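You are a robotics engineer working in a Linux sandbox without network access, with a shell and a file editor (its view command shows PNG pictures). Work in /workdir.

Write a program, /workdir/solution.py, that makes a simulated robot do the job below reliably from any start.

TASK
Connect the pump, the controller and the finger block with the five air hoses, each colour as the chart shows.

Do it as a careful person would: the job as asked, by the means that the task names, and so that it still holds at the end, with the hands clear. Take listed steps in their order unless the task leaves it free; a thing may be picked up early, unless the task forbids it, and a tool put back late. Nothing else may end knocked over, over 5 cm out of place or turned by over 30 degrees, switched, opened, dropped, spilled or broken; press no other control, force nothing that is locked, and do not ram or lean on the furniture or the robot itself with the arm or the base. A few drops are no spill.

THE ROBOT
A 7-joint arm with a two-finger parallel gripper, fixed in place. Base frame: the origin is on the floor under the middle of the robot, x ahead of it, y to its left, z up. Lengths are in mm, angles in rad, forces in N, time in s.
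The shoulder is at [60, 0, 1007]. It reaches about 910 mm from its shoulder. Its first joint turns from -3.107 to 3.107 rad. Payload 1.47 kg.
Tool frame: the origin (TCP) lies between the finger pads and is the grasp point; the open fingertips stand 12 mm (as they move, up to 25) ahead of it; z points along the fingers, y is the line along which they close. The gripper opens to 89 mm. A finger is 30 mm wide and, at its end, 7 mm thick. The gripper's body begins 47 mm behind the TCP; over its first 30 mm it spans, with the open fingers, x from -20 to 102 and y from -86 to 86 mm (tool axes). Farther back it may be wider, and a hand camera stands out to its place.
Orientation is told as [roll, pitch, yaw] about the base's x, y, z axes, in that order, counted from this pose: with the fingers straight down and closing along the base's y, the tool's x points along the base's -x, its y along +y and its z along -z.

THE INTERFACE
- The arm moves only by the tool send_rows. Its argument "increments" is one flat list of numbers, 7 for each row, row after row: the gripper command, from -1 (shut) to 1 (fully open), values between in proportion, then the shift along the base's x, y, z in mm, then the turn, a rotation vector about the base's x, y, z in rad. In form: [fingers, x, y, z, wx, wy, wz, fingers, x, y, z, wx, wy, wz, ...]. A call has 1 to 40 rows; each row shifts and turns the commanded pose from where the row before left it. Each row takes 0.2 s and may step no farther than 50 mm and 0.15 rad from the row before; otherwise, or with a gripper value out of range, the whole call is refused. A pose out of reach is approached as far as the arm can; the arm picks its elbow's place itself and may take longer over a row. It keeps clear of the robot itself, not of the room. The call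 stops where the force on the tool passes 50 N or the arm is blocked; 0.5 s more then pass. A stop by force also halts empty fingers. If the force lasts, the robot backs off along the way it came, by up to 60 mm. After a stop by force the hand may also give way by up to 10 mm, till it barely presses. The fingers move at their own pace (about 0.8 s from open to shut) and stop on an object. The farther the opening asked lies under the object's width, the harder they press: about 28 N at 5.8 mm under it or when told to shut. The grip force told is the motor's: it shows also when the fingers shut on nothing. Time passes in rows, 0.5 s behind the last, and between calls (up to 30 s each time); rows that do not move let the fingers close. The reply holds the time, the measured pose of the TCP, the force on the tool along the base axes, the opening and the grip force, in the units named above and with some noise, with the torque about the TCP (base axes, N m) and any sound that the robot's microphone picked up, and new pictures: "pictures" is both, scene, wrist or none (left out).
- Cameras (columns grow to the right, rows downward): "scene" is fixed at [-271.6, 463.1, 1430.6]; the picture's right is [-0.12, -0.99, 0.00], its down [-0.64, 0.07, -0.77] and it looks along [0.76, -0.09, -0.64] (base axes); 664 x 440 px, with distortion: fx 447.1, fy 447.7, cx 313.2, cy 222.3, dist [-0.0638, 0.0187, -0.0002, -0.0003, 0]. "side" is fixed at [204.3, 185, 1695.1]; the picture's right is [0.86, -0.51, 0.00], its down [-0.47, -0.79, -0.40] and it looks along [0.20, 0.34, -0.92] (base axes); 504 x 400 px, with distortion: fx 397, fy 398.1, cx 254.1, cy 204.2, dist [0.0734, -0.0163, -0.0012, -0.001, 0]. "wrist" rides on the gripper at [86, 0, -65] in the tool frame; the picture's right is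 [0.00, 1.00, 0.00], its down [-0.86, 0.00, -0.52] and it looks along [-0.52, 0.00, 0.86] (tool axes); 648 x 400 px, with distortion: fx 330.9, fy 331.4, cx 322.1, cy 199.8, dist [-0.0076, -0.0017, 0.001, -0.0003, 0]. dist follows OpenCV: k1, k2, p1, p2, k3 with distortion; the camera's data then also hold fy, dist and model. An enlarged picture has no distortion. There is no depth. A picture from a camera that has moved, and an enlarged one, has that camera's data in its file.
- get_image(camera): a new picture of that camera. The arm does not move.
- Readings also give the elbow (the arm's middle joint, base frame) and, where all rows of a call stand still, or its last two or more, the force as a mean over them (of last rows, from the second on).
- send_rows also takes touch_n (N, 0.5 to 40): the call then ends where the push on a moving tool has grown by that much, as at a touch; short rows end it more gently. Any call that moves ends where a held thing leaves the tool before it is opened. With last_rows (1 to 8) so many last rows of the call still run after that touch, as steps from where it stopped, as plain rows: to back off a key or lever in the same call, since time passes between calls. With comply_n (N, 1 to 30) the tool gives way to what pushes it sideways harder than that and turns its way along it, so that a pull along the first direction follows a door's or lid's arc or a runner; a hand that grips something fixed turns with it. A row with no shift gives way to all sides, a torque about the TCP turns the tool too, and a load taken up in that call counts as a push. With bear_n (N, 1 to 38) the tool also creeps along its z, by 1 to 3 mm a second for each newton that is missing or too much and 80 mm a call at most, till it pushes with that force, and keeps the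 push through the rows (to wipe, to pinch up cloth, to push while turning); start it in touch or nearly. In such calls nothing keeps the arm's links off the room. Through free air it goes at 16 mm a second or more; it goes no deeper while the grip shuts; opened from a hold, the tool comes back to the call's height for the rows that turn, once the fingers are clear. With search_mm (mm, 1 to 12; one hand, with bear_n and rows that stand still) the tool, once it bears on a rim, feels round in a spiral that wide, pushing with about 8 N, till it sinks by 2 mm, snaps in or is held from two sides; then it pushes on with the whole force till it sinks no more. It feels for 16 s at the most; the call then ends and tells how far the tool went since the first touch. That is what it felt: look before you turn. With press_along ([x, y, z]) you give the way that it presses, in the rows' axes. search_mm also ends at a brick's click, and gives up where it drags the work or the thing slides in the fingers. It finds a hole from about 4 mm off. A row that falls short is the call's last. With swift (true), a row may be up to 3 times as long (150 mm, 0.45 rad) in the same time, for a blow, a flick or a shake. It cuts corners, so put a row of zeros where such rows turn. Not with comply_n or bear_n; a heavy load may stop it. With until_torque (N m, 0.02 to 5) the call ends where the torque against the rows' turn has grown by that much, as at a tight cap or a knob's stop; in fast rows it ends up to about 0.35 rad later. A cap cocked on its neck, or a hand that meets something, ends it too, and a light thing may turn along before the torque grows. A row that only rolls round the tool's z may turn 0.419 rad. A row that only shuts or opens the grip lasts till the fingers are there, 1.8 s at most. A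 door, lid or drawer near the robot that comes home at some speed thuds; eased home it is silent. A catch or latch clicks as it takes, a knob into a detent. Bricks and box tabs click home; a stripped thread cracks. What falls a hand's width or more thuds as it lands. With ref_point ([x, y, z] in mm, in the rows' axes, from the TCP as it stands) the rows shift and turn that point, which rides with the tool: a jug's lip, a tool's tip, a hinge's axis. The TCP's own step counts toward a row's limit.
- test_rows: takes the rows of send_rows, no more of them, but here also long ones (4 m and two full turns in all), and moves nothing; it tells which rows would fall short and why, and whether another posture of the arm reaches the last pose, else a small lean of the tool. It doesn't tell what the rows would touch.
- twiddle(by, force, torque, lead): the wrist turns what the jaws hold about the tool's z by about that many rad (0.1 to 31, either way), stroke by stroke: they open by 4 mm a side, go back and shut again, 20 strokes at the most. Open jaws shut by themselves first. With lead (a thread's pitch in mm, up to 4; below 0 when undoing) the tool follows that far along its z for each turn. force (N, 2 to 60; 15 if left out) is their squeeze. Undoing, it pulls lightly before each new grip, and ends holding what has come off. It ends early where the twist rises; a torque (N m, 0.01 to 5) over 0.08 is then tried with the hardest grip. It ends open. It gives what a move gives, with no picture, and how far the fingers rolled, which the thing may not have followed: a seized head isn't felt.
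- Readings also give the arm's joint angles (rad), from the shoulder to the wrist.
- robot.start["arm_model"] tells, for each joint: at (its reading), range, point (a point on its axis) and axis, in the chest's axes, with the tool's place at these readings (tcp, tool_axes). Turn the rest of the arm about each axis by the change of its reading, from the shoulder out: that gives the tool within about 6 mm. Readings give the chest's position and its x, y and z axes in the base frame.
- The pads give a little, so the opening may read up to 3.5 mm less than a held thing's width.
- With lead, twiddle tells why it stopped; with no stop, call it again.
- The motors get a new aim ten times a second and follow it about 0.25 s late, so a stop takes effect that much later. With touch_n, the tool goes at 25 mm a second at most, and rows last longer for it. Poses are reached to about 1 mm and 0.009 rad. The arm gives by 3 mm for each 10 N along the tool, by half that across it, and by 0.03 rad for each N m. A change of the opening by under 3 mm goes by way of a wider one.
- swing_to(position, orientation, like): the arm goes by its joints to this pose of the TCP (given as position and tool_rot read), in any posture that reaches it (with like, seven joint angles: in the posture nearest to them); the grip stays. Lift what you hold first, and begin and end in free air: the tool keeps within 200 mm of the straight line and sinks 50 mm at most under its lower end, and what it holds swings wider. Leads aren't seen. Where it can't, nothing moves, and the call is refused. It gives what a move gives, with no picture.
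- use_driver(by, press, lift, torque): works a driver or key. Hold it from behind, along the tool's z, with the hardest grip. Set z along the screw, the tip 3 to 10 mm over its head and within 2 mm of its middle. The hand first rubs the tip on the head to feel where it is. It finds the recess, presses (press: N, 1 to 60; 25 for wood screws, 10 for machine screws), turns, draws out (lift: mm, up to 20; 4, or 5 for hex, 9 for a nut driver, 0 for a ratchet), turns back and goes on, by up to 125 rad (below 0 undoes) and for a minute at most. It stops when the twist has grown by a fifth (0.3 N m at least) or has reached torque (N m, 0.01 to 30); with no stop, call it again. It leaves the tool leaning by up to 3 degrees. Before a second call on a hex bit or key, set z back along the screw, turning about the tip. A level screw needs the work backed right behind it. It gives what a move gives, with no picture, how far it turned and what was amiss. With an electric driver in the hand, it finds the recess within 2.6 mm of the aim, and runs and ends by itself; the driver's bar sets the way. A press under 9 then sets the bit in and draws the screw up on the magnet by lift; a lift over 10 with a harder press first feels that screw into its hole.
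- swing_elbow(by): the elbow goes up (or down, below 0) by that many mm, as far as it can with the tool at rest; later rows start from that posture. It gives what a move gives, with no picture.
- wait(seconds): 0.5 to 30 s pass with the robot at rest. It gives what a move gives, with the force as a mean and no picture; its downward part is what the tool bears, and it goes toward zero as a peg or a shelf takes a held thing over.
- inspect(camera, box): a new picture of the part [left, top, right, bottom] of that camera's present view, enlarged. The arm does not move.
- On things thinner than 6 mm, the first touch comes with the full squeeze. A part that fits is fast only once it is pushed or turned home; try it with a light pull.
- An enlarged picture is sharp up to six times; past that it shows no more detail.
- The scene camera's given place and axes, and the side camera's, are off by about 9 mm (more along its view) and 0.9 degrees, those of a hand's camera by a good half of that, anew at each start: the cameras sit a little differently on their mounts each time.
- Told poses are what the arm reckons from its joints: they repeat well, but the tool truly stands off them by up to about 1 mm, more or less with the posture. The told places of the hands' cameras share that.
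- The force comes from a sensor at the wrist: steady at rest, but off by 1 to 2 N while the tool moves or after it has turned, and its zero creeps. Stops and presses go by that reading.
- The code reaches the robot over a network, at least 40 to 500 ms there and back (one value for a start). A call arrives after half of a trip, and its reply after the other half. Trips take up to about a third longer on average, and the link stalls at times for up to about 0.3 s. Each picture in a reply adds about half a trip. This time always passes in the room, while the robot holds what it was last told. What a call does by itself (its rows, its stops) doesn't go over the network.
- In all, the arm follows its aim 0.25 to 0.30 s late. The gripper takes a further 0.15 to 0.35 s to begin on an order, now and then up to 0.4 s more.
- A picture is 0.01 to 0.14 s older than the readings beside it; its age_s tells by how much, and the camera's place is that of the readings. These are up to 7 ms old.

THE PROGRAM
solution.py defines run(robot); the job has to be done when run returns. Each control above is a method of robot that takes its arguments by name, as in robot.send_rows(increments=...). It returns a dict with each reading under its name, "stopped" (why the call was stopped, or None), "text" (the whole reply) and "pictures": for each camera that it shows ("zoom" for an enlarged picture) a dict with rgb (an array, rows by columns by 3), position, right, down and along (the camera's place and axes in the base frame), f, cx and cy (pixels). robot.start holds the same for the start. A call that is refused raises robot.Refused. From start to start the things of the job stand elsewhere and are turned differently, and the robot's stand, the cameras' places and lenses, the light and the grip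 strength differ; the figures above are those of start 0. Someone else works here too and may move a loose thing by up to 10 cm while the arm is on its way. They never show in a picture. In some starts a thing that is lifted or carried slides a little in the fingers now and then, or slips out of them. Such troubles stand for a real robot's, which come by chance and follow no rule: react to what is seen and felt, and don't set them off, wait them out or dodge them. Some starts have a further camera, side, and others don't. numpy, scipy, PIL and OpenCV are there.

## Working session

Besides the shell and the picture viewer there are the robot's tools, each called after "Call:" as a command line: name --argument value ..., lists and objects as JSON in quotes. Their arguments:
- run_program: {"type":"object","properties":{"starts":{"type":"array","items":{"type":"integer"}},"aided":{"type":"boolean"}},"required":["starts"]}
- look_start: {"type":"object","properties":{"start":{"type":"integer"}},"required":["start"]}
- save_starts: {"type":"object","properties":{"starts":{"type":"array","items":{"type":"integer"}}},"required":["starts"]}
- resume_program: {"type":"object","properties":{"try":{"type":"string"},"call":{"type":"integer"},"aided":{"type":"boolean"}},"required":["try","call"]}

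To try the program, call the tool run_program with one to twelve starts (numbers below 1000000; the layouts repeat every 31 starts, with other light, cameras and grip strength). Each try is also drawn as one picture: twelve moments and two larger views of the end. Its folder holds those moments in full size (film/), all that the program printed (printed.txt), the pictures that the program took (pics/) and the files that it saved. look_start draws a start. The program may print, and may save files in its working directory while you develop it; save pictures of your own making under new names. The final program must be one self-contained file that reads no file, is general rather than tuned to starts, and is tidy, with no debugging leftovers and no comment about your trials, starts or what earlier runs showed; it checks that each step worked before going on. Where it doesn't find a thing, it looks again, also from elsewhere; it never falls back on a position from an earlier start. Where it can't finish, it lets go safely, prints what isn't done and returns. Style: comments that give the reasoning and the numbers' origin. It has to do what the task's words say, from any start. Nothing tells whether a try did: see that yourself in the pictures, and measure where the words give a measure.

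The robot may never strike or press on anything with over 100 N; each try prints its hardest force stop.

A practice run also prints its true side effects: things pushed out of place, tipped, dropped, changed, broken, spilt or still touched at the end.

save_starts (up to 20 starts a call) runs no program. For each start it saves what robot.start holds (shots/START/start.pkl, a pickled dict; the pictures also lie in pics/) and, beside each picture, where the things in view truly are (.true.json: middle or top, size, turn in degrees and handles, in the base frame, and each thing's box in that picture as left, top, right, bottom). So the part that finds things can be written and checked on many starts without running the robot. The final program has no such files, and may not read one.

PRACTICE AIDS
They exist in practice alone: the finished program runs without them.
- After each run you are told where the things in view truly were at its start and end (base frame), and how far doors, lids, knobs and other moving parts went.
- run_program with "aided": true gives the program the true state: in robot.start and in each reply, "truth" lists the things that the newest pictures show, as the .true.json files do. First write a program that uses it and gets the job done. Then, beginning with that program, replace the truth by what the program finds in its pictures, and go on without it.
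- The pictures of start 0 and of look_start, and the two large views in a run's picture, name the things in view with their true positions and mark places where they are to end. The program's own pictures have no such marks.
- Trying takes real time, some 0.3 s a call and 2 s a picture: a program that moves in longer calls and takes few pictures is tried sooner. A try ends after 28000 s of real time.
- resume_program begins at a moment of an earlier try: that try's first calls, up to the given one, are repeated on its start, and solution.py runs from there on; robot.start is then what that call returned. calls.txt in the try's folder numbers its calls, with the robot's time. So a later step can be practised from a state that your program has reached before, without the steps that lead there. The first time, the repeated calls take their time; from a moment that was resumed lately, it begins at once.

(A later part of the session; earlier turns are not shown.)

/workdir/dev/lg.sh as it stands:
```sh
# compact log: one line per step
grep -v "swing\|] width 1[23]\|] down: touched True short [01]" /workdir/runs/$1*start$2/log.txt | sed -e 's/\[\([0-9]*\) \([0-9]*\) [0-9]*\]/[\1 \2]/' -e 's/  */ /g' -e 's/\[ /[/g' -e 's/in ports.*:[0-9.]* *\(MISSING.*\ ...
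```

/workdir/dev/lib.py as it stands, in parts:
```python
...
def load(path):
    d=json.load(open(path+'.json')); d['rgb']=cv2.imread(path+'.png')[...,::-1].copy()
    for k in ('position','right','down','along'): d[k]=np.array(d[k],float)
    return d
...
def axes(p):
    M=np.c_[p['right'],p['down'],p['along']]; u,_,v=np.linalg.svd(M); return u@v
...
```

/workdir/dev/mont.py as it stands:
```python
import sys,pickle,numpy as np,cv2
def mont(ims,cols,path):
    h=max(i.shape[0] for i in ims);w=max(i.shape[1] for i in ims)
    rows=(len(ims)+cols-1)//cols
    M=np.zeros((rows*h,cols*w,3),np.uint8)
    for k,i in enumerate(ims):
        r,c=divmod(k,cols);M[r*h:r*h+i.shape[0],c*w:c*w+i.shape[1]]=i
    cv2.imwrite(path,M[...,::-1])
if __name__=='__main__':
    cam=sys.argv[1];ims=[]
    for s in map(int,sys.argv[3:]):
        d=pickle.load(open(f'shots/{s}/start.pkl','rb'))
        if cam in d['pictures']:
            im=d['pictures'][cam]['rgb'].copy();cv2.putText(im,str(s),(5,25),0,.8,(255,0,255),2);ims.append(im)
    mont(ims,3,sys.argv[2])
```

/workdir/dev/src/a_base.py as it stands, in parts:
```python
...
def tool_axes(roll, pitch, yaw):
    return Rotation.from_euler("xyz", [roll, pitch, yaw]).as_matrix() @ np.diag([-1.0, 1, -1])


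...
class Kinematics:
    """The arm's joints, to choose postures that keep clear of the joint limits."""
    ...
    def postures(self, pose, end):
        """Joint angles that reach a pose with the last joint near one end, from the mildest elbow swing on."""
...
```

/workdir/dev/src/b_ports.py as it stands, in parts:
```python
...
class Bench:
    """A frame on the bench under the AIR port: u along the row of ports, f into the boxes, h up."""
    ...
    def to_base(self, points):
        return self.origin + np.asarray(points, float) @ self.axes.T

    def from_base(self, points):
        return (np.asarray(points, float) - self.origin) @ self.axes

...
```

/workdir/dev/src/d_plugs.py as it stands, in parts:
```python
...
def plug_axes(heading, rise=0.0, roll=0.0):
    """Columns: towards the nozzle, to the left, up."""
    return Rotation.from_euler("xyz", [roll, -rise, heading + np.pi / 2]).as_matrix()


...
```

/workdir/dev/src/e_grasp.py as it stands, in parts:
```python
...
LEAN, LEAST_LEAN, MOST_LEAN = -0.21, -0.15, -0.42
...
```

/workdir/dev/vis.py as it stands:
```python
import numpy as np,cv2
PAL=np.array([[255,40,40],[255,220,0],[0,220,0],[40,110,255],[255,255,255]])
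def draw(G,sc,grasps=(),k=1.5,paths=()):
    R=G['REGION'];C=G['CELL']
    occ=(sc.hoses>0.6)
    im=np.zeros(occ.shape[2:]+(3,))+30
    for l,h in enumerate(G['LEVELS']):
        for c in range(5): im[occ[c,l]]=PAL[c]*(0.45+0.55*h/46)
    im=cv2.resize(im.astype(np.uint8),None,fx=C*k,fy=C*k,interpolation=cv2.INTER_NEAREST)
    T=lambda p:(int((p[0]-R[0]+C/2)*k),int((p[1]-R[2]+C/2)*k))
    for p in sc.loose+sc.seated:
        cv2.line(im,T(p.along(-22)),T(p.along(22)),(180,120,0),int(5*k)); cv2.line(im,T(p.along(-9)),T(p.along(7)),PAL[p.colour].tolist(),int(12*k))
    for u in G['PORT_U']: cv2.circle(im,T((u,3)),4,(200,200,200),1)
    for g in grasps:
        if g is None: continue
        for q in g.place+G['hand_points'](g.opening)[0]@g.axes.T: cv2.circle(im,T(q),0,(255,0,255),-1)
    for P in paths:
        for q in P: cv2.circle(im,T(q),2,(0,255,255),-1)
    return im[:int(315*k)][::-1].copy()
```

```bash
cd /workdir; cat dev/src/d_plugs.py; cat dev/sc.py dev/d.py dev/t17.py dev/t16.py; ls runs
```

```text
# ---------------------------------------------------------------- the plugs, as seen from above

# A plug's parts along its axis, counted from its middle: (rear end, front end, radius).
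NOZZLE, BARREL, COLLAR = (12.5, 22.5, 3.0), (-14.5, 12.5, 6.5), (-22.5, -14.5, 4.0)
HOSE_RADIUS = 2.5
SEATED_DEPTH = 10.0    # the whole nozzle goes in
PLUG_MATCH = 0.25      # plugs match their pattern by 0.4 to 0.9, other things by less than 0.1


def plug_axes(heading, rise=0.0, roll=0.0):
    """Columns: towards the nozzle, to the left, up."""
    return Rotation.from_euler("xyz", [roll, -rise, heading + np.pi / 2]).as_matrix()


class Plug:
    """A plug's pose in the bench frame. Its heading is 0 when it points at the boxes; rise lifts the nozzle."""

    def __init__(self, colour, middle, heading=0.0, rise=0.0, score=0.0):
        self.colour, self.middle, self.score = colour, np.array(middle, float), score
        self.heading, self.rise = heading, rise
        self.axes = plug_axes(heading, rise)
        self.axis = self.axes[:, 0]

    @staticmethod
    def seated(colour, port):
        return Plug(colour, [PORT_U[port], SEATED_DEPTH - NOZZLE[1], PORT_H])

    def along(self, distances):
        return self.middle + np.multiply.outer(distances, self.axis)

    def distance(self, points):
        """How far points are from the plug's surface."""
        offset = points - self.middle
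        s = offset @ self.axis
        radial = np.linalg.norm(offset - s[..., None] * self.axis, axis=-1)
        return np.min([np.hypot(np.maximum(radial - radius, 0), np.maximum(np.maximum(rear - s, s - front), 0))
                       for rear, front, radius in (NOZZLE, BARREL, COLLAR)], axis=0)


class Sight:
    """A picture of the bench, in the bench frame, sorted into the five colours."""

    def __init__(self, view, bench):
        self.view = view = view.seen_from(bench.origin, bench.axes)
        rows, columns = view.rgb.shape[:2]
        ground = view.on_level(np.mgrid[:columns:8, :rows:8].T.reshape(-1, 2), 0)
        on_bench = (ground[:, 1] < 0) & (np.abs(ground[:, 0] - PORT_U.mean()) < 320)
        grey = np.median(view.rgb[::8, ::8].reshape(-1, 3)[on_bench | ~on_bench.any()], axis=0)
        balanced = cv2.GaussianBlur((view.rgb / np.maximum(grey, 1)).astype(np.float32), (0, 0), 0.6)
        colours = colour_maps(balanced)
        coloured = colours.max(2)

        # The boxes and the black fingers hide the bench.
        face = np.r_[np.linspace([-40, 2, 0], [PORT_U[-1] + 40, 2, 0], 12),
                     np.linspace([PORT_U[-1] + 40, 2, BOX_H], [-40, 2, BOX_H], 12)]
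        black = ((balanced.max(2) < 0.4) & (coloured < 0.5)).astype(np.float32)
        self.unhidden = 1 - cv2.morphologyEx(black, cv2.MORPH_OPEN, np.ones((15, 15)))
        self.open = cv2.fillPoly(self.unhidden.copy(), [view.project(face).astype(np.int32)], 0)

        # White is what is lighter than the bench around it, however unevenly that is lit. The
        # bench's light is a mean over about 18 mm that gives outliers less and less weight.
        light = balanced.min(2)
        small, plain = (cv2.resize(x, None, fx=0.25, fy=0.25, interpolation=cv2.INTER_AREA)
                        for x in (light, self.open * (coloured < 0.3)))
        blur, weight = 0.25 * 18 * view.focal[0] / view.place[2], plain
        for _ in range(4):
            around = cv2.GaussianBlur(small * weight, (0, 0), blur) / (cv2.GaussianBlur(weight, (0, 0), blur) + 1e-6)
            weight = plain / (1 + ((small / (around + 1e-3) - 1) / 0.05) ** 2)
        white = np.clip((light / (cv2.resize(around, (columns, rows)) + 1e-3) - 1.04) / 0.14, 0, 1) * (1 - coloured)
        self.colours = np.dstack([colours, white]).astype(np.float32)
        self.others = [cv2.dilate(colours[..., [other for other in range(4) if other not in (colour, YELLOW)]].max(2),
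                                  np.ones((2, 2))) for colour in range(len(COLOURS))]

    def outline(self, plug, margin):
        """A mask of the pixels that a plug covers."""
        mask = np.zeros(self.open.shape, np.uint8)
        ring = np.array([plug.axes @ [0, np.cos(a), np.sin(a)] for a in np.arange(12) * np.pi / 6])
        for rear, front, radius in (NOZZLE, BARREL, COLLAR):
            rims = plug.along([rear - margin, front + margin])[:, None] + (radius + margin) * ring
            cv2.fillConvexPoly(mask, cv2.convexHull(self.view.project(rims.reshape(-1, 3)).round().astype(np.int32)), 1)
        return mask > 0

    def unexplained(self, known):
        """The pixels that show the bench's surroundings, and none of the known plugs."""
        counts = self.open.copy()
        for plug in known:
            counts[self.outline(plug, 1.0)] = 0
        return counts

    def layers(self, colour, known=()):
        """What tells of one colour's plugs: that colour, brass, and whether the pixel counts.

        Pixels that a known plug explains count no longer, and those of another colour's hose count little.
        """
        counts = self.unexplained(known) * (1 - 0.7 * self.others[colour])
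        return np.dstack([self.colours[..., colour] * counts, self.colours[..., YELLOW] * counts, counts])


def plug_pattern(s, y, slant, colour):
    """How a plug looks at points s (along) and y (across) of the plane through its axis that faces the camera.

    slant is the cotangent of the angle between its axis and the way to the camera. The result weighs
    the layers of a Sight so that a perfect match sums up to 1 and a bare bench to less than 0.
    """
    def covers(rear, front, radius):
        bulge = abs(slant) * np.sqrt(np.maximum(radius ** 2 - y ** 2, 0))
        return (np.abs(y) < radius) & (s > rear - bulge) & (s < front + bulge)

    barrel, nozzle, collar = covers(*BARREL), covers(*NOZZLE), covers(*COLLAR)
    hose = covers(COLLAR[0] - 16, COLLAR[0], HOSE_RADIUS) & ~collar
    nozzle, collar = nozzle & (~barrel | (slant > 0)), collar & (~barrel | (slant < 0))
    body = barrel & ~nozzle & ~collar
    around = (np.abs(y) < BARREL[2] + 3) & (s > COLLAR[0] - 12) & (s < NOZZLE[1] + 4) & ~(body | hose | nozzle | collar)
    around = around + 2.0 * ((np.abs(y) < HOSE_RADIUS) & (s > NOZZLE[1] + 3))
    # The hose tells front from rear; the nozzle lies in the shade, and white flanks are as dark as the bench.
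    own = body * (1.0 - 0.8 * (colour == WHITE) * (np.abs(y) > 4.5)) + 1.5 * hose * (1.0 - 0.8 * (np.abs(y) > 1.5))
    brass = 2.0 * collar + 0.8 * nozzle
    # Neighbours may lie close by, so colour outside the plug counts only half against it.
    if colour == YELLOW:
        own, brass = own + (brass > 0), np.zeros_like(brass)
    weights = np.stack([2 * own - around - (brass > 0), 2 * brass - (colour != YELLOW) * (0.5 * around + own), -own - brass], -1)
    return (weights / (own + brass).sum()).astype(np.float32)


def fit_plug(plug, sights, layers, height_known=False):
    """Climb from a rough pose to the one that matches the pictures best."""
    s, y = (grid.ravel() for grid in np.mgrid[-40:36:1.0, -9:9.1:1.0])
    seeing = []
    for sight, layer in zip(sights, layers):
        sight_line = unit(sight.view.place - plug.middle)
        seen = sight.view.sample(layer, plug.along(np.linspace(-20, 20, 9)))[:, 2].mean()
        if seen > 0.3 and sight_line[2] > 0.55:
            slant = sight_line @ plug.axis / np.linalg.norm(np.cross(sight_line, plug.axis))
            seeing.append((sight.view, layer, sight_line, plug_pattern(s, y, slant, plug.colour)))
    if not seeing:
        return Plug(plug.colour, plug.middle, plug.heading, plug.rise, -1.0)

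    def match(pose):
        axis = heading_vector(pose[3] + np.pi / 2, pose[4])
        sums = sum((view.sample(layer, pose[:3] + np.outer(s, axis) + np.outer(y, unit(np.cross(axis, line))))
                    * weights).sum(0) for view, layer, line, weights in seeing)
        share = sums.sum() / max(0.1 * len(seeing) - 0.9 * sums[2], 0.9)    # of what could be seen
        # Unless the pictures say otherwise, it lies flat on the bench. Its hose cannot run into the boxes.
        return share - 0.002 * (pose[2] - BARREL[2]) - pose[4] ** 2 - 0.03 * max(pose[1] - 38 * axis[1], 0)

    pose = np.r_[plug.middle, plug.heading, plug.rise]
    stereo = len(seeing) > 1 and not height_known
    line = np.mean([line / line[2] for _, _, line, _ in seeing], axis=0)
    if not stereo and not height_known:    # one picture tells no height
        pose[:3] -= line * (pose[2] - BARREL[2])
    best = match(pose)
    for size in (2.0, 1.0, 0.5, 0.25):
        for _ in range(8):
            axis, before = heading_vector(pose[3] + np.pi / 2), best
            moves = [np.r_[axis, 0, 0], np.r_[np.cross(axis, UP), 0, 0], np.r_[0, 0, 0, 0.06, 0]]
            if stereo:
                moves += [np.r_[line, 0, 0], np.r_[0, 0, 0, 0, 0.06]]
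            for move, sign in itertools.product(moves, (size, -size)):
                trial = pose + sign * move
                trial[2] = max(trial[2], BARREL[2] + 13 * abs(trial[4]))
                score = match(trial)
                if score > best:
                    pose, best = trial, score
            if best == before:
                break
    return Plug(plug.colour, pose[:3], wrap(pose[3]), pose[4], best)


def depth_in_port(sights, colour, port):
    """How deep a plug of this colour sits in a port, or None if none does."""
    s, y = (grid.ravel() for grid in np.mgrid[-34:8:1.0, -9:9.1:1.0])    # the front end may be hidden
    depths, scores = np.arange(0, SEATED_DEPTH + 3.1, 0.5), []
    plug = Plug.seated(colour, port)
    for sight in sights:
        line = unit(sight.view.place - plug.middle)
        if line[2] > 0.55 and sight.view.sample(sight.unhidden, plug.along(np.arange(-30, 6, 3))).mean() > 0.8:
            layer = np.dstack([sight.colours[..., colour], sight.colours[..., YELLOW], np.ones_like(sight.open)])
            weights = plug_pattern(s, y, line[1] / np.hypot(line[0], line[2]), colour)
            points = plug.along(np.add.outer(depths - SEATED_DEPTH, s)) + np.outer(y, unit(np.cross(plug.axis, line)))
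            scores.append((sight.view.sample(layer * sight.unhidden[..., None], points) * weights).sum((1, 2)))
    scores = np.median(scores, axis=0) if scores else np.zeros(1)
    return depths[scores.argmax()] if scores.max() > 0.05 else None    # an empty port scores about -0.8


def find_plugs(sights, colour, count, known, region):
    """Up to so many loose plugs of a colour within a region (u and f from, to), the best match first."""
    cell, half = 2.0, 18
    u, f = np.meshgrid(np.arange(*region[:2], cell), np.arange(*region[2:], cell))
    x, y = np.meshgrid(*[np.arange(-half, half + 1) * cell] * 2)
    headings = np.arange(-np.pi, np.pi, np.pi / 12)
    patterns = [plug_pattern(y * np.cos(a) - x * np.sin(a), x * np.cos(a) + y * np.sin(a), 0.3, colour) for a in headings]
    found, least = [], PLUG_MATCH + 0.2 * (colour == YELLOW)    # two strands of yellow hose look much like a plug

    def best_at(heights, layers):
        rough = []
        for height in heights:
            plan = sum(sight.view.sample(layer, np.dstack([u, f, np.full_like(u, height)]))
                       for sight, layer in zip(sights, layers))
            plan = cv2.copyMakeBorder(plan / np.maximum(plan[..., 2:], 1), *[half] * 4, cv2.BORDER_CONSTANT)
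            for heading, pattern in zip(headings, patterns):
                _, score, _, (column, row) = cv2.minMaxLoc(cv2.matchTemplate(plan, pattern, cv2.TM_CCORR))
                rough.append(Plug(colour, [u[row, column], f[row, column], height], heading, 0.0, score))
        tried = []
        for plug in sorted(rough, key=lambda plug: -plug.score):
            if len(tried) < 3 and all(np.linalg.norm(plug.along(15) - other.along(15)) > 14 for other in tried):
                tried.append(plug)
        best = max((fit_plug(plug, sights, layers) for plug in tried), key=lambda plug: plug.score)
        turned = fit_plug(Plug(colour, best.along(BARREL[0] + BARREL[1]), best.heading + np.pi, -best.rise), sights, layers)
        return max(best, turned, key=lambda plug: plug.score)

    while len(found) < count:
        layers = [sight.layers(colour, [*known, *found]) for sight in sights]
        best = best_at((7.0, 16.0), layers)    # on the bench, or on top of another plug
        if best.score < least:
            best = best_at((26.0, 37.0, 48.0, 59.0), layers)    # caught on the hoses of seated plugs
        if best.score < least:
            break
        found.append(best)
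    return found
from d import *
G=src('a','b','c','d','e','f'); globals().update(G)
np.set_printoptions(precision=2,suppress=True,linewidth=170)
def V(d):
    v=View.__new__(View); v.__dict__.update(d); return v
ID=Bench([0,0,0],np.pi/2)
def sights_of(run,n):
    k=pickle.load(open(glob.glob(f'/workdir/runs/{run}*/scene{n:03d}.pkl')[0],'rb'))
    return [Sight(V(v),ID) for v in k['views']]
def chart_of(run):
    return pickle.load(open(sorted(glob.glob(f'/workdir/runs/{run}*/cal*.pkl'))[0],'rb'))['chart']
import sys,pickle,glob,os
sys.path.insert(0,'/workdir/dev')
import numpy as np,cv2
from mont import mont
from lay import plugs,ang
def src(*names):
    g={}
    for n in names:
        f=glob.glob(f'/workdir/dev/src/{n}_*.py')[0]
        exec(compile(open(f).read(),f,'exec'),g)
    return g
DATA={int(f.split('start')[1].split('/')[0]):f for f in sorted(glob.glob('/workdir/runs/00[78]_start*/data.pkl'))}
def data(s): return pickle.load(open(DATA[s],'rb'))
from sc import *
import vis,time
ch=chart_of('010'); ims=[]
for r,n in [(a.split(':')[0],int(a.split(':')[1])) for a in sys.argv[1:]]:
    S=sights_of(r,n); t0=time.time()
    dp={p:depth_in_port(S,ch[p],p) for p in range(10)}; seated=[p for p in dp if dp[p] is not None]
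    sc=Scene(S,ch,seated); t1=time.time()
    gs=[barrel_grasp(sc,p) for p in sc.loose]
    ends=sc.lost_ends()+[p for p,g in zip(sc.loose,gs) if not g or g.cost>1]; t2=time.time()
    dr=[best_drag(sc,e,ch,(),[],0) for e in ends]; t3=time.time()
    p,port=plan_order(sc.loose,ch,seated,[min(g.cost,5) if g else 5 for g in gs])
    print(n,COLOURS[p.colour],p.middle,PORT_NAMES[port],[d and (round(d[0],2),d[1].target,d[2]) for d in dr],np.diff([t0,t1,t2,t3,time.time()]))
    paths=[d[1].target+np.linspace(0,1,30)[:,None]*d[2] for d in dr if d]
    for e,d in zip(ends,dr):
        if d: paths.append(after_drag(e,e.middle+270*unit(sc.trace_hose(e,220)[-1]-e.middle),d[1].target,d[2]).along(np.arange(-22,23,2.)))
    ims.append(vis.draw(G,sc,[d[1] for d in dr if d],1.15,paths))
mont(ims,2,'v/a.png')
from sc import *
D=data(58); K=Kinematics(D['start']); B=Bench(D['origin'],D['heading'])
S=sights_of('010',50); ch=chart_of('010'); sc=Scene(S,ch,[2])
p=[p for p in sc.loose if p.colour==3 and p.middle[0]>480][0]; g=barrel_grasp(sc,p); print(p.middle,p.heading)
def pp(port,depth):
    l=Grasp(np.array([PORT_U[port], depth - NOZZLE[1], BARREL[2]]), plug_axes(0.0), LEAN, GRIP_AT, 0, 22); return l.place+(PORT_H-BARREL[2])*UP,l.axes
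for name,(a,b) in dict(high=(np.r_[g.place[:2],200],g.axes),h140=(np.r_[g.place[:2],140],g.axes),g=(g.place,g.axes),before=pp(8,-22),seat=pp(8,10)).items():
    for end in (-1,1):
        f=K.postures((B.to_base(a),B.axes@b),end); print(name,end,len(f),f[0] if f else None, f[-1] if f else None)
print(K.range.T)
003_start0
004_start3
005_start0
006_start0
007_start35
007_start52
008_start37
008_start39
008_start43
008_start48
008_start49
008_start53
008_start57
008_start58
008_start59
008_start60
009_start0
010_start58
011_start58
012_start66
012_start83
```

```bash
cd /workdir; sh dev/lg.sh 012 83 220
```

```text
[17 53] r251,-118,10°:0.89 r167,-114,15°^11:0.21 g284,-47,-11°:0.10 g215,-42,4°:0.10 b445,-104,24°:0.10 b487,-86,24°:0.11 w336,-25,-15°:0.11 w368,-35,-15°:0.11 y122,-49,6°:0.11 y168,-44,6°:0.10
[17 53] == yellow 122 -> VAC | hov 0.82 0.88 | held [0.72 0.47 -0.3 ] [0. -0.007 -0.006] 0.84 0.84 | touch [-0.1 3. -0.2] [0.2 -4.3 1.3] | push 10.9 [snap] False | pull 2.7 N, back -0.0
[36 100] r251,-118,9°:1.05 r163,-115,17°^10:0.39 g284,-47,-11°:0.10 g215,-42,4°:0.11 b445,-104,24°:0.11 b487,-86,25°:0.10 w336,-24,-15°:0.11 w368,-35,-15°:0.11 y184,-45,-10°:0.13
[36 100] == red 163 -> P
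[36 100] == park red 163 -> [140. -90. 6.] 0.2 | no hover True
[45 126] r251,-117,10°:0.28 r162,-115,18°^11:0.54 g215,-42,5°:0.11 g284,-47,-10°:0.11 b487,-86,23°:0.10 b445,-104,23°:0.11 w336,-25,-15°:0.13 w368,-35,-16°:0.13 y184,-45,-10°:0.13
[45 126] == red 162 -> P | hov 0.58 0.63 | down: touched False short 0.2 bite 3.1 [-0.2 0.3 0.2] | held [0.46 0.84 0.83] [0. -0.077 0.009] 0.78 0.78 | touch [0.1 4.1 0.4] [-0.8 -3.1 0.8] | push 10.9 [snap] False | pull 5
[63 174] r268,-101,-3°:0.29 g285,-48,-9°:0.10 g216,-40,1°:0.26 b445,-105,24°:0.10 b487,-86,24°:0.10 w343,-22,-15°:0.26 w370,-42,-18°:0.11 y187,-44,-24°:0.10
[63 174] == red 268 -> AIR
[63 174] == park red 268 -> [365. -126. 6.] -0.04 | no hover True
[73 203] r268,-101,-4°:0.64 g285,-47,-9°:0.14 g216,-40,2°:0.26 b487,-86,23°:0.13 b445,-104,23°:0.13 w343,-22,-15°:0.26 w370,-41,-18°:0.21 y186,-43,-24°:0.23
[73 203] == red 268 -> AIR
[73 203] == park red 268 -> [365. -126. 6.] -0.05 | no hover True
[82 230] r267,-101,-3°:0.73 g285,-47,-9°:0.10 g216,-40,1°:0.26 b487,-86,24°:0.11 b445,-104,24°:0.11 w342,-22,-14°:0.26 w369,-41,-18°:0.23 y186,-43,-24°:0.17
[82 230] == red 267 -> AIR | hov 0.72 0.61 | down: touched True short -0.0 bite 6.3 [0.5 0.4 -0. ] | held [1.74 0.75 2.86] [0. 0.094 -0.009] 0.77 0.78 | touch [0. 4.1 -0.1] [1.2 -3.8 1.1] | push 10.9 [snap] True | pull 2
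[103 276] g270,-49,-34°:0.15 g223,-26,-28°:0.67 b445,-104,24°:0.11 b487,-86,24°:0.10 w314,-59,-66°:0.11 w323,-91,-64°:0.13 y186,-45,-30°:0.10
[103 276] == yellow 186 -> V | hov 0.80 0.89 | held [1.98 0.78 -0.31] [-0. -0.007 -0.014] 0.84 0.79 | touch [-0.1 3.9 -0.2] [0.1 -3.9 1. ] | push 11.7 [snap] False | pull 2.7 N, back 0.0
[123 328] g222,-27,-31°:0.29 g267,-57,-30°:0.15 b445,-104,24°:0.10 b487,-86,24°:0.10 w312,-61,-60°:0.27 w317,-95,-62°:0.10
[123 328] == white 317 -> A | hov 0.66 0.72 | down: touched True short -0.1 bite 5.9 [-0.6 -0.3 -0.1] | held [0.56 0.67 -0.84] [-0. -0.005 -0.005] 0.86 0.90 | touch [0.2 4.1 0.3] [0.9 1.8 -0.9] | push 10.9 [snap] False |
[144 390] g223,-21,-24°:0.36 g275,-28,-23°^9:0.43 b487,-86,24°:0.10 b445,-104,25°:0.10 w368,-10,-71°:inf
[144 390] == drag white by [-100. -2. 0.] at [227. -65. 6.] cost 2.04 | width 4.5
[161 434] g218,-27,-19°:inf g203,-27,-19°:inf b487,-86,23°:0.11 b445,-104,24°:0.10 w305,-37,-63°:0.46
[161 434] == drag green by [48. -44. 0.] at [183. -182. 19.] cost 1.18 | down: touched False short 0.0 bite 7.0 [0.1 -0.1 0. ] | width 3.9
[178 485] g237,-64,1°:0.28 g188,-45,-7°:0.98 b445,-104,24°:0.11 b487,-86,24°:0.10 w305,-38,-57°:0.29
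[178 485] == blue 445 -> B | hov 0.72 0.66 | held [-0.44 0.67 -0.78] [0. 0.002 0.007] 0.77 0.91 | touch [0.1 3.9 -0.2] [-0.8 -3. 1.1] | push 10.8 [snap] False | pull 4.4 N, back -0.0
[199 533] g237,-64,0°:0.23 g189,-45,-7°:0.99 b508,-37,-11°:0.10 w305,-38,-56°:0.29
[199 533] == white 305 -> 3 | hov 0.66 0.61 | held [1.88 0.46 -0.35] [0. -0.019 -0.015] 0.83 0.80 | touch [0.2 3.7 -0. ] [-0.5 -4.2 1. ] | push 11.6 [snap] False | pull 5.0 N, back 0.0
[222 589] g193,-36,-2°:inf g278,-53,-18°^22:0.42 b508,-37,-12°:0.10
[222 589] == drag green by [-50. -4. 0.] at [178. -183. 6.] cost 0.87 | no hover True
[231 611] g193,-36,-2°:inf g279,-53,-18°^23:0.28 b508,-38,-10°:0.32
[231 611] == drag green by [-48. 13. 0.] at [179. -196. 6.] cost 0.85 | width 3.9
[249 658] g188,-29,-19°:inf g283,-58,-33°^22:0.40 b508,-38,-10°:0.10
[249 658] == drag green by [-56. -33. 0.] at [153. -129. 10.] cost 1.39 | down: touched True short 3.4 bite 7.0 [0.2 0.5 3.4] | width 4.5 | ports MISSING 1
[267 705] == drag green by [-114. 50. 0.] at [203. -218. 6.] cost 2.65 | width 3.9
[284 756] g195,-62,-52°^10:inf g180,-44,-31°:inf b508,-37,-10°:0.31
[284 756] == drag green by [-95. -30. 0.] at [95. -179. 10.] cost 0.93 | down: touched False short 0.3 bite 7.0 [-0.1 0.3 0.3] | width 3.9
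[301 806] g158,-123,-52°:0.69 g141,-95,-55°^32:0.55 b508,-38,-11°:0.10
[301 806] == blue 508 -> 1 | hov 0.65 0.68 | held [0.65 0.83 -0.52] [-0. -0.007 0.001] 0.81 0.84 | touch [-0.3 4.5 0. ] [0.1 -3.6 1.3] | push 10.7 [snap] False | pull 2.5 N, back -0.5
[324 864] g159,-123,-52°:0.65 g141,-95,-54°^33:0.41
[324 864] == green 141 -> 2 | hov 0.48 0.57 | down: touched False short 0.0 bite 7.0 [0. -0.1 0. ] | held [1.18 0.95 0.13] [0. -0.114 -0.008] 0.78 0.83 | touch [-0.1 1.2 0.1] [0. 0. 0.] | held [0.07 -0.17 -0.59] [0. -0.0
[357 946] == drag green by [113. -53. 0.] at [275. -178. 2.] cost 1.47 | down: touched True short 8.8 bite 1.5 [0.1 0.8 8.8] | ports MISSING 1 | ports MISSING 1
[375 995] == drag green by [68. -73. 0.] at [167. -132. 6.] cost 1.69 | down: touched True short 3.3 bite 5.0 [-0.2 0.6 3.3] | width 4.5 | ports MISSING 1
[400 1061] g150,-140,77°:0.65
[400 1061] == green 150 -> C | hov 0.35 0.40 | down: touched True short -0.1 bite 6.3 [0.3 0.6 -0.1] | STOP stopped in row 1: the force on the tool passed its limit at 50 N (the readings are from after the stop); the com
[423 1123] == drag green by [2. -50. 0.] at [210. -149. 14.] cost 2.26 | down: touched True short 5.4 bite 7.0 [-0.1 0.5 5.4] | width 1.5 | ports MISSING 1 | ports MISSING 1
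[446 1190] == drag green by [30. 5. 0.] at [235. -150. 6.] cost 1.52 | width 3.9
[464 1235] g168,-141,87°:1.31
[464 1235] == drag green by [150. -10. 0.] at [226. -145. 14.] cost 2.40 | down: touched True short 2.6 bite 7.0 [0. 0.8 2.6] | width 0.0
[480 1278] g166,-141,87°:1.07
[480 1278] == drag green by [138. -58. 0.] at [260. -146. 10.] cost 1.11 | down: touched False short -0.4 bite 7.0 [0.4 -0.4 -0.4] | width 3.9 | HEARD pop, thud
[496 1325] g236,-223,137°:0.36 w349,-96,-27°:0.36
[496 1325] == green 236 -> C | hov 0.63 0.56 | down: touched True short -0.1 bite 5.5 [0.1 0.4 -0.1] | held [2.47 0.65 8.5 ] [0. -0.107 0.003] 0.71 0.35 | touch [-0. 3.7 0.1] [-1.1 -4.1 1.7] | push 11.2 [snap] False | pu
[523 1396] == drag white by [-38. -14. 0.] at [349. -161. 19.] cost 0.83 | down: touched False short -0.7 bite 7.0 [0.6 0. -0.7] | width 3.9
[541 1447] w369,-153,-54°^26:0.45
[541 1447] == white 369 -> A | hov 0.46 0.61 | down: touched False short 0.2 bite 7.0 [-0.1 -0.2 0.2] | held [1.59 0.92 -1.62] [-0. -0.303 -0.001] 0.64 0.65 | slid 0.09340008417342079 6.25292080339349 | end
```

Call:
save_starts --starts '[83,66]'

```text
shots/83: start.pkl, pics/000_scene.true.json, pics/000_wrist.true.json, pics/000_side.true.json
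shots/66: start.pkl, pics/000_scene.true.json, pics/000_wrist.true.json, pics/000_side.true.json
```

```bash
cd /workdir; ls runs/012_start83 | head -60; ls shots | head -50; cat dev/vis.py dev/lay.py
```

```text
cal012.pkl
calls.txt
film
film.png
log.txt
pics
printed.txt
replies.txt
scene017.pkl
scene036.pkl
scene045.pkl
scene063.pkl
scene073.pkl
scene082.pkl
scene103.pkl
scene123.pkl
scene144.pkl
scene161.pkl
scene178.pkl
scene199.pkl
scene222.pkl
scene231.pkl
scene249.pkl
scene267.pkl
scene284.pkl
scene301.pkl
scene324.pkl
scene350.pkl
scene357.pkl
scene368.pkl
scene375.pkl
scene393.pkl
scene400.pkl
scene416.pkl
scene423.pkl
scene439.pkl
scene446.pkl
scene464.pkl
scene480.pkl
scene496.pkl
scene516.pkl
scene523.pkl
scene541.pkl
scenes.png
solution.py
zoom024.pkl
zoom052.pkl
zoom090.pkl
zoom111.pkl
zoom131.pkl
zoom185.pkl
zoom207.pkl
zoom309.pkl
zoom331.pkl
zoom336.pkl
zoom504.pkl
zoom548.pkl
0
1
10
11
12
13
14
15
16
17
18
19
2
20
21
22
23
24
25
26
27
28
29
3
30
4
5
6
66
7
8
83
9
import numpy as np,cv2
PAL=np.array([[255,40,40],[255,220,0],[0,220,0],[40,110,255],[255,255,255]])
def draw(G,sc,grasps=(),k=1.5,paths=()):
    R=G['REGION'];C=G['CELL']
    occ=(sc.hoses>0.6)
    im=np.zeros(occ.shape[2:]+(3,))+30
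    for l,h in enumerate(G['LEVELS']):
        for c in range(5): im[occ[c,l]]=PAL[c]*(0.45+0.55*h/46)
    im=cv2.resize(im.astype(np.uint8),None,fx=C*k,fy=C*k,interpolation=cv2.INTER_NEAREST)
    T=lambda p:(int((p[0]-R[0]+C/2)*k),int((p[1]-R[2]+C/2)*k))
    for p in sc.loose+sc.seated:
        cv2.line(im,T(p.along(-22)),T(p.along(22)),(180,120,0),int(5*k)); cv2.line(im,T(p.along(-9)),T(p.along(7)),PAL[p.colour].tolist(),int(12*k))
    for u in G['PORT_U']: cv2.circle(im,T((u,3)),4,(200,200,200),1)
    for g in grasps:
        if g is None: continue
        for q in g.place+G['hand_points'](g.opening)[0]@g.axes.T: cv2.circle(im,T(q),0,(255,0,255),-1)
    for P in paths:
        for q in P: cv2.circle(im,T(q),2,(0,255,255),-1)
    return im[:int(315*k)][::-1].copy()
from lib import *
from mont import mont
np.set_printoptions(precision=1,suppress=True,linewidth=170)
COL={'r':(230,40,40),'y':(220,200,0),'g':(0,170,60),'b':(40,90,255),'w':(255,255,255)}
def plugs(s):
    P={}
    for f in glob.glob(f'/workdir/shots/{s}/pics/*.true.json'):
        for t in json.load(open(f))['things']:
            if 'plug' in t['name']: P[(t['name'],tuple(t['centre']))]=t
    return list(P.values())
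def ang(t):
    return np.radians(t['yaw']+90) if t['yaw']<20 else np.radians(t['yaw']-90)
if __name__=='__main__':
  ims=[]
  for s in range(31):
    P=plugs(s); C=np.array([t['centre'] for t in P]); m=C.mean(0)
    u=np.linalg.svd(C[:,:2]-m[:2])[2][0]; u=u if u[1]<0 else -u; f=np.array([-u[1],u[0]])
    im=np.full((130,620,3),90,np.uint8)
    D=np.linalg.norm(C[:,None]-C,axis=2)+np.eye(10)*999
    dl=[]
    for t in P:
        a=ang(t); d=np.array([np.cos(a),np.sin(a)]); c=np.array(t['centre'][:2])
        T=lambda x:(int(310+(x-m[:2])@u),int(55-(x-m[:2])@f))
        cv2.line(im,T(c-d*22),T(c-d*70),COL[t['name'][0]],4); cv2.line(im,T(c-d*8),T(c+d*6),COL[t['name'][0]],12); cv2.line(im,T(c+d*12),T(c+d*21),(150,100,0),5)
        dl.append(np.degrees(a-np.arctan2(c[1],c[0]-60)))
    cv2.putText(im,str(s),(2,20),0,.7,(255,0,255),2); im[-2:]=0; im[:,-2:]=0; ims.append(im)
    print(s,'dir %.0f'%np.degrees(np.arctan2(f[1],f[0])),'nn',np.sort(D.min(1))[:6].round(),'delta %.0f %.0f'%(min(dl),max(dl)),'tilt',[t['tilt'] for t in P if t['tilt']!=90])
  mont(ims,3,'/workdir/dev/v/a.png')
```

```bash
cd /workdir/dev; cat > t19.py <<'E'
from sc import *
for s,run in ((83,'012_start83'),(66,'012_start66')):
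    st=pickle.load(open(f'/workdir/shots/{s}/start.pkl','rb')); K=Kinematics(st)
    c=pickle.load(open(sorted(glob.glob(f'/workdir/runs/{run}/cal*.pkl'))[0],'rb')); B=Bench(c['bench']['origin'],c['bench']['heading'])
    print(s,'shoulder in bench',B.from_base(K.points[0]).round(), 'heading',np.degrees(B.heading)); print(K.range.T)
    for f in (-30,-110,-190):
      for h in (25,100,200):
        row=[]
        for u in (0,100,200,300,400,500):
            s_=''
            for end in (-1,1):
                ok=[hd for hd in range(-90,91,10) if K.postures((B.to_base([u,f,h]),B.axes@plug_axes(np.radians(hd))@tool_axes(0,LEAN,0)),end)]
                s_+=' %4d..%-4d'%(min(ok),max(ok)) if ok else '     --    '
            row.append(s_)
        print(f,h,'|'.join(row))
E
time python3 t19.py
```

```text
83 shoulder in bench [ 223. -515.  266.] heading 0.025451198031740212
[[-3.05 -2.02 -3.05 -0.05 -3.05 -1.66 -3.05]
 [ 3.05  2.06  3.05  3.16  3.05  3.11  3.05]]
-30 25   -90..60    -10..90  |  -90..50    -20..90  |  -90..40    -30..90  |  -90..20    -40..90  |  -90..10    -50..90  |  -90..0     -60..90  
-30 100   -90..50      0..90  |  -90..40    -10..90  |  -90..20    -20..90  |  -90..10    -30..90  |  -90..0     -40..90  |  -90..-10   -50..90  
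-30 200   -90..30     20..90  |  -90..0      30..90  |  -90..-10    10..90  |  -90..-20     0..90  |  -90..-20   -20..90  |  -90..-20   -40..90  
-110 25   -90..60      0..90  |  -90..50    -20..90  |  -90..40    -30..90  |  -90..20    -50..90  |  -90..10    -60..90  |  -90..0     -70..90  
-110 100   -90..40     10..90  |  -90..10     30..90  |  -90..-10    10..90  |  -90..-20     0..90  |  -90..-30   -20..90  |  -90..-10   -60..90  
-110 200   -90..20     40..90  |  -90..10     30..90  |  -90..-10    10..90  |  -90..-20     0..90  |  -90..-40   -10..90  |  -90..-50   -20..90  
-190 25   -90..70      0..90  |  -90..10     30..90  |  -90..0      10..90  |  -90..-20   -10..90  |  -90..0     -60..90  |  -90..-10   -70..90  
-190 100   -90..20     40..90  |  -90..10     30..90  |  -90..-10    10..90  |  -90..-20     0..90  |  -90..-40   -20..90  |  -90..-50   -30..90  
-190 200   -90..20     50..90  |  -90..10     30..90  |  -90..-10    20..90  |  -90..-20     0..90  |  -90..-40   -20..90  |  -90..-50   -30..90  
66 shoulder in bench [ 264. -584.  267.] heading 45.05775073421571
[[-3.05 -2.02 -3.05 -0.05 -3.05 -1.66 -3.05]
 [ 3.05  2.06  3.05  3.16  3.05  3.11  3.05]]
-30 25   -90..50      0..90  |  -90..40    -10..90  |  -90..40    -20..90  |  -90..30    -30..90  |  -90..10    -40..90  |  -90..0     -50..90  
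-30 100   -90..50      0..90  |  -90..40    -10..90  |  -90..30    -20..90  |  -90..20    -30..90  |  -90..10    -40..90  |  -90..0     -50..90  
-30 200   -90..40     10..90  |  -90..30      0..90  |  -90..20    -10..90  |  -90..10    -20..90  |  -90..0     -30..90  |  -90..-10   -40..90  
-110 25   -90..60      0..90  |  -90..50    -10..90  |  -90..40    -30..90  |  -90..30    -40..90  |  -90..20    -50..90  |  -90..0     -60..90  
-110 100   -90..50      0..90  |  -90..40      0..90  |  -90..30    -10..90  |  -90..20    -20..90  |  -90..10    -40..90  |  -90..0     -50..90  
-110 200   -90..40     20..90  |  -90..10     30..90  |  -90..0      20..90  |  -90..-20    10..90  |  -90..-30     0..90  |  -90..-20   -30..90  
-190 25   -90..70      0..90  |  -90..60    -10..90  |  -90..40    -30..90  |  -90..30    -40..90  |  -90..20    -50..90  |  -90..0     -60..90  
-190 100   -90..50     10..90  |  -90..10     30..90  |  -90..0      20..90  |  -90..-20    10..90  |  -90..-30   -10..90  |  -90..-20   -40..90  
-190 200   -90..20     50..90  |  -90..10     30..90  |  -90..0      20..90  |  -90..-20    10..90  |  -90..-30   -10..90  |  -90..-40   -20..90  
real	0m39.469s
user	0m38.119s
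sys	0m0.181s
```

```bash
cd /workdir; python3 - <<'E'
import re,ast
for l in open('runs/012_start83/replies.txt').readlines()[0:104]:
    n,name,rows=l.split()[:3]
    v=ast.literal_eval(l[l.index('} [')+2:])
    if name in('swing_to',) or int(rows)>6: print(n,name,rows,[round(x) for x in v[1]],[round(x,2) for x in v[2]],[round(x,2) for x in v[5]])
E
python3 -c "
import pickle;s=pickle.load(open('/workdir/shots/83/start.pkl','rb'));print(s['arm_model'])"
```

```text
2 send_rows 8 [462, 21, 1031] [0.0, -0.1, -0.06] [0.96, -0.49, -0.75, 2.21, -0.38, 1.23, -2.7]
4 send_rows 7 [476, 111, 877] [0.0, 0.0, -0.56] [1.01, -0.01, -0.75, 2.33, -0.0, 0.82, -2.32]
5 swing_to 0 [469, -27, 899] [0.3, 0.0, -0.17] [0.03, -0.1, -0.23, 2.38, 0.36, 0.91, 2.88]
7 swing_to 0 [482, -212, 881] [0.0, -0.05, -0.36] [0.03, 0.1, -0.51, 2.21, 0.08, 0.79, 2.98]
9 swing_to 0 [444, -130, 920] [0.0, -0.45, -0.47] [-0.36, -0.41, 0.04, 2.76, -0.14, 0.35, -2.87]
11 swing_to 0 [449, -78, 1098] [0.0, -0.9, -0.1] [-0.12, -0.88, -0.1, 2.79, 0.05, 0.33, 2.99]
13 send_rows 9 [442, -268, 949] [0.0, 0.2, -0.0] [-0.33, 0.14, -0.24, 1.9, -0.08, 1.28, 2.6]
16 swing_to 0 [443, 232, 949] [-0.0, 0.2, -0.0] [0.23, 0.08, 0.28, 1.97, 0.07, 1.26, -2.66]
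18 send_rows 7 [513, 100, 840] [-0.0, -0.21, 0.11] [0.08, 0.07, 0.14, 2.43, -0.08, 0.43, -2.97]
19 send_rows 13 [514, 99, 778] [-0.0, -0.21, 0.11] [0.1, 0.24, 0.1, 2.45, -0.18, 0.25, -2.89]
20 send_rows 12 [514, 100, 768] [-0.0, -0.21, 0.11] [0.1, 0.27, 0.09, 2.44, -0.19, 0.22, -2.88]
23 send_rows 14 [518, 179, 806] [0.0, -0.21, 0.0] [0.2, 0.24, 0.18, 2.33, -0.31, 0.39, -2.5]
26 send_rows 11 [543, 179, 808] [-0.0, -0.2, 0.0] [0.18, 0.3, 0.19, 2.23, -0.29, 0.45, -2.54]
27 send_rows 9 [551, 179, 806] [-0.01, -0.18, 0.01] [0.17, 0.33, 0.19, 2.18, -0.28, 0.48, -2.56]
28 send_rows 11 [551, 179, 806] [-0.01, -0.19, 0.01] [0.17, 0.33, 0.19, 2.19, -0.29, 0.47, -2.55]
35 swing_to 0 [444, -267, 949] [0.0, 0.2, 0.0] [-0.39, 0.14, -0.17, 1.9, -0.09, 1.28, 2.6]
43 swing_to 0 [392, 211, 950] [0.0, 0.2, -0.0] [0.41, -0.1, 0.1, 2.17, 0.11, 1.24, -2.68]
46 swing_to 0 [450, 52, 940] [0.15, -0.21, 0.28] [0.64, -0.41, -0.58, 2.52, -0.04, 0.79, 2.96]
48 send_rows 12 [450, 52, 783] [0.15, -0.21, 0.28] [0.82, 0.09, -0.68, 2.63, 0.75, 0.34, 2.3]
49 send_rows 9 [450, 52, 774] [0.15, -0.21, 0.28] [0.88, 0.14, -0.72, 2.61, 0.88, 0.35, 2.2]
51 send_rows 15 [518, 84, 806] [0.0, -0.21, 0.0] [-1.8, -0.39, 2.05, 2.4, 0.7, 0.44, 2.83]
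54 send_rows 11 [546, 83, 808] [-0.0, -0.15, 0.0] [-1.93, -0.49, 2.11, 2.25, 0.72, 0.59, 2.81]
55 send_rows 9 [553, 83, 807] [-0.0, -0.14, 0.0] [-1.96, -0.52, 2.13, 2.2, 0.72, 0.63, 2.81]
56 send_rows 10 [553, 83, 808] [0.0, -0.14, 0.0] [-1.96, -0.5, 2.13, 2.21, 0.71, 0.61, 2.82]
67 swing_to 0 [393, -185, 950] [0.0, 0.2, -0.0] [-0.38, -0.13, -0.08, 2.21, -0.1, 1.24, 2.73]
71 swing_to 0 [392, 211, 950] [0.0, 0.2, 0.0] [0.48, -0.1, 0.03, 2.17, 0.11, 1.24, -2.68]
80 swing_to 0 [473, -210, 950] [0.0, 0.2, 0.0] [-0.25, 0.14, -0.19, 1.9, -0.06, 1.28, 2.72]
83 swing_to 0 [462, -49, 941] [-0.0, -0.21, 0.06] [0.05, -0.33, -0.18, 2.51, -0.04, 0.75, 2.98]
85 send_rows 13 [462, -49, 779] [0.0, -0.21, 0.06] [0.07, 0.1, -0.17, 2.65, 0.26, 0.19, 2.73]
86 send_rows 12 [463, -50, 768] [0.0, -0.21, 0.06] [0.06, 0.14, -0.14, 2.65, 0.32, 0.15, 2.69]
89 send_rows 22 [518, 222, 806] [0.0, -0.21, 0.0] [-1.47, -0.78, 1.92, 2.18, 1.02, 0.72, 2.95]
94 send_rows 11 [541, 222, 802] [0.0, -0.3, 0.0] [-1.51, -0.81, 1.97, 2.16, 1.11, 0.61, 2.89]
95 send_rows 9 [548, 222, 801] [0.0, -0.3, 0.0] [-1.54, -0.82, 1.97, 2.14, 1.11, 0.62, 2.89]
100 send_rows 7 [448, 214, 950] [-0.0, 0.2, 0.6] [-1.33, -0.53, 1.63, 1.93, 0.47, 1.41, 2.66]
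104 swing_to 0 [520, 43, 941] [0.0, -0.21, -0.52] [-0.04, -0.11, 0.18, 2.29, -0.15, 0.8, -2.39]
{'at': [1.17146, -0.2913, -0.60685, 2.13768, -0.17418, 1.24843, -2.50315], 'range': [[-3.05433, 3.05433], [-2.02458, 2.05949], [-3.05433, 3.05433], [-0.05236, 3.15905], [-3.05433, 3.05433], [-1.65806, 3.10669], [-3.05433, 3.05433]], 'point': [[60.0, 0.0, 0.0], [60.0, 0.0, 0.0], [27.3, -77.5, 280.7], [70.9, -51.1, 293.0], [359.0, 146.6, 257.5], [359.0, 146.6, 257.5], [420.1, 192.0, 160.6]], 'axis': [[0.0, 0.0, 1.0], [-0.9213, 0.3888, 0.0], [-0.1117, -0.2646, 0.9579], [-0.5444, 0.8227, 0.1638], [0.7613, 0.5665, -0.3153], [-0.5972, 0.8021, -0.0007], [0.0016, 0.0004, -1.0]], 'slides': [False, False, False, False, False, False, False], 'tcp': [420.3, 192.0, 10.8], 'tool_axes': [[-1.0, -0.0015, -0.0016], [-0.0015, 1.0, 0.0004], [0.0016, 0.0004, -1.0]]}
```

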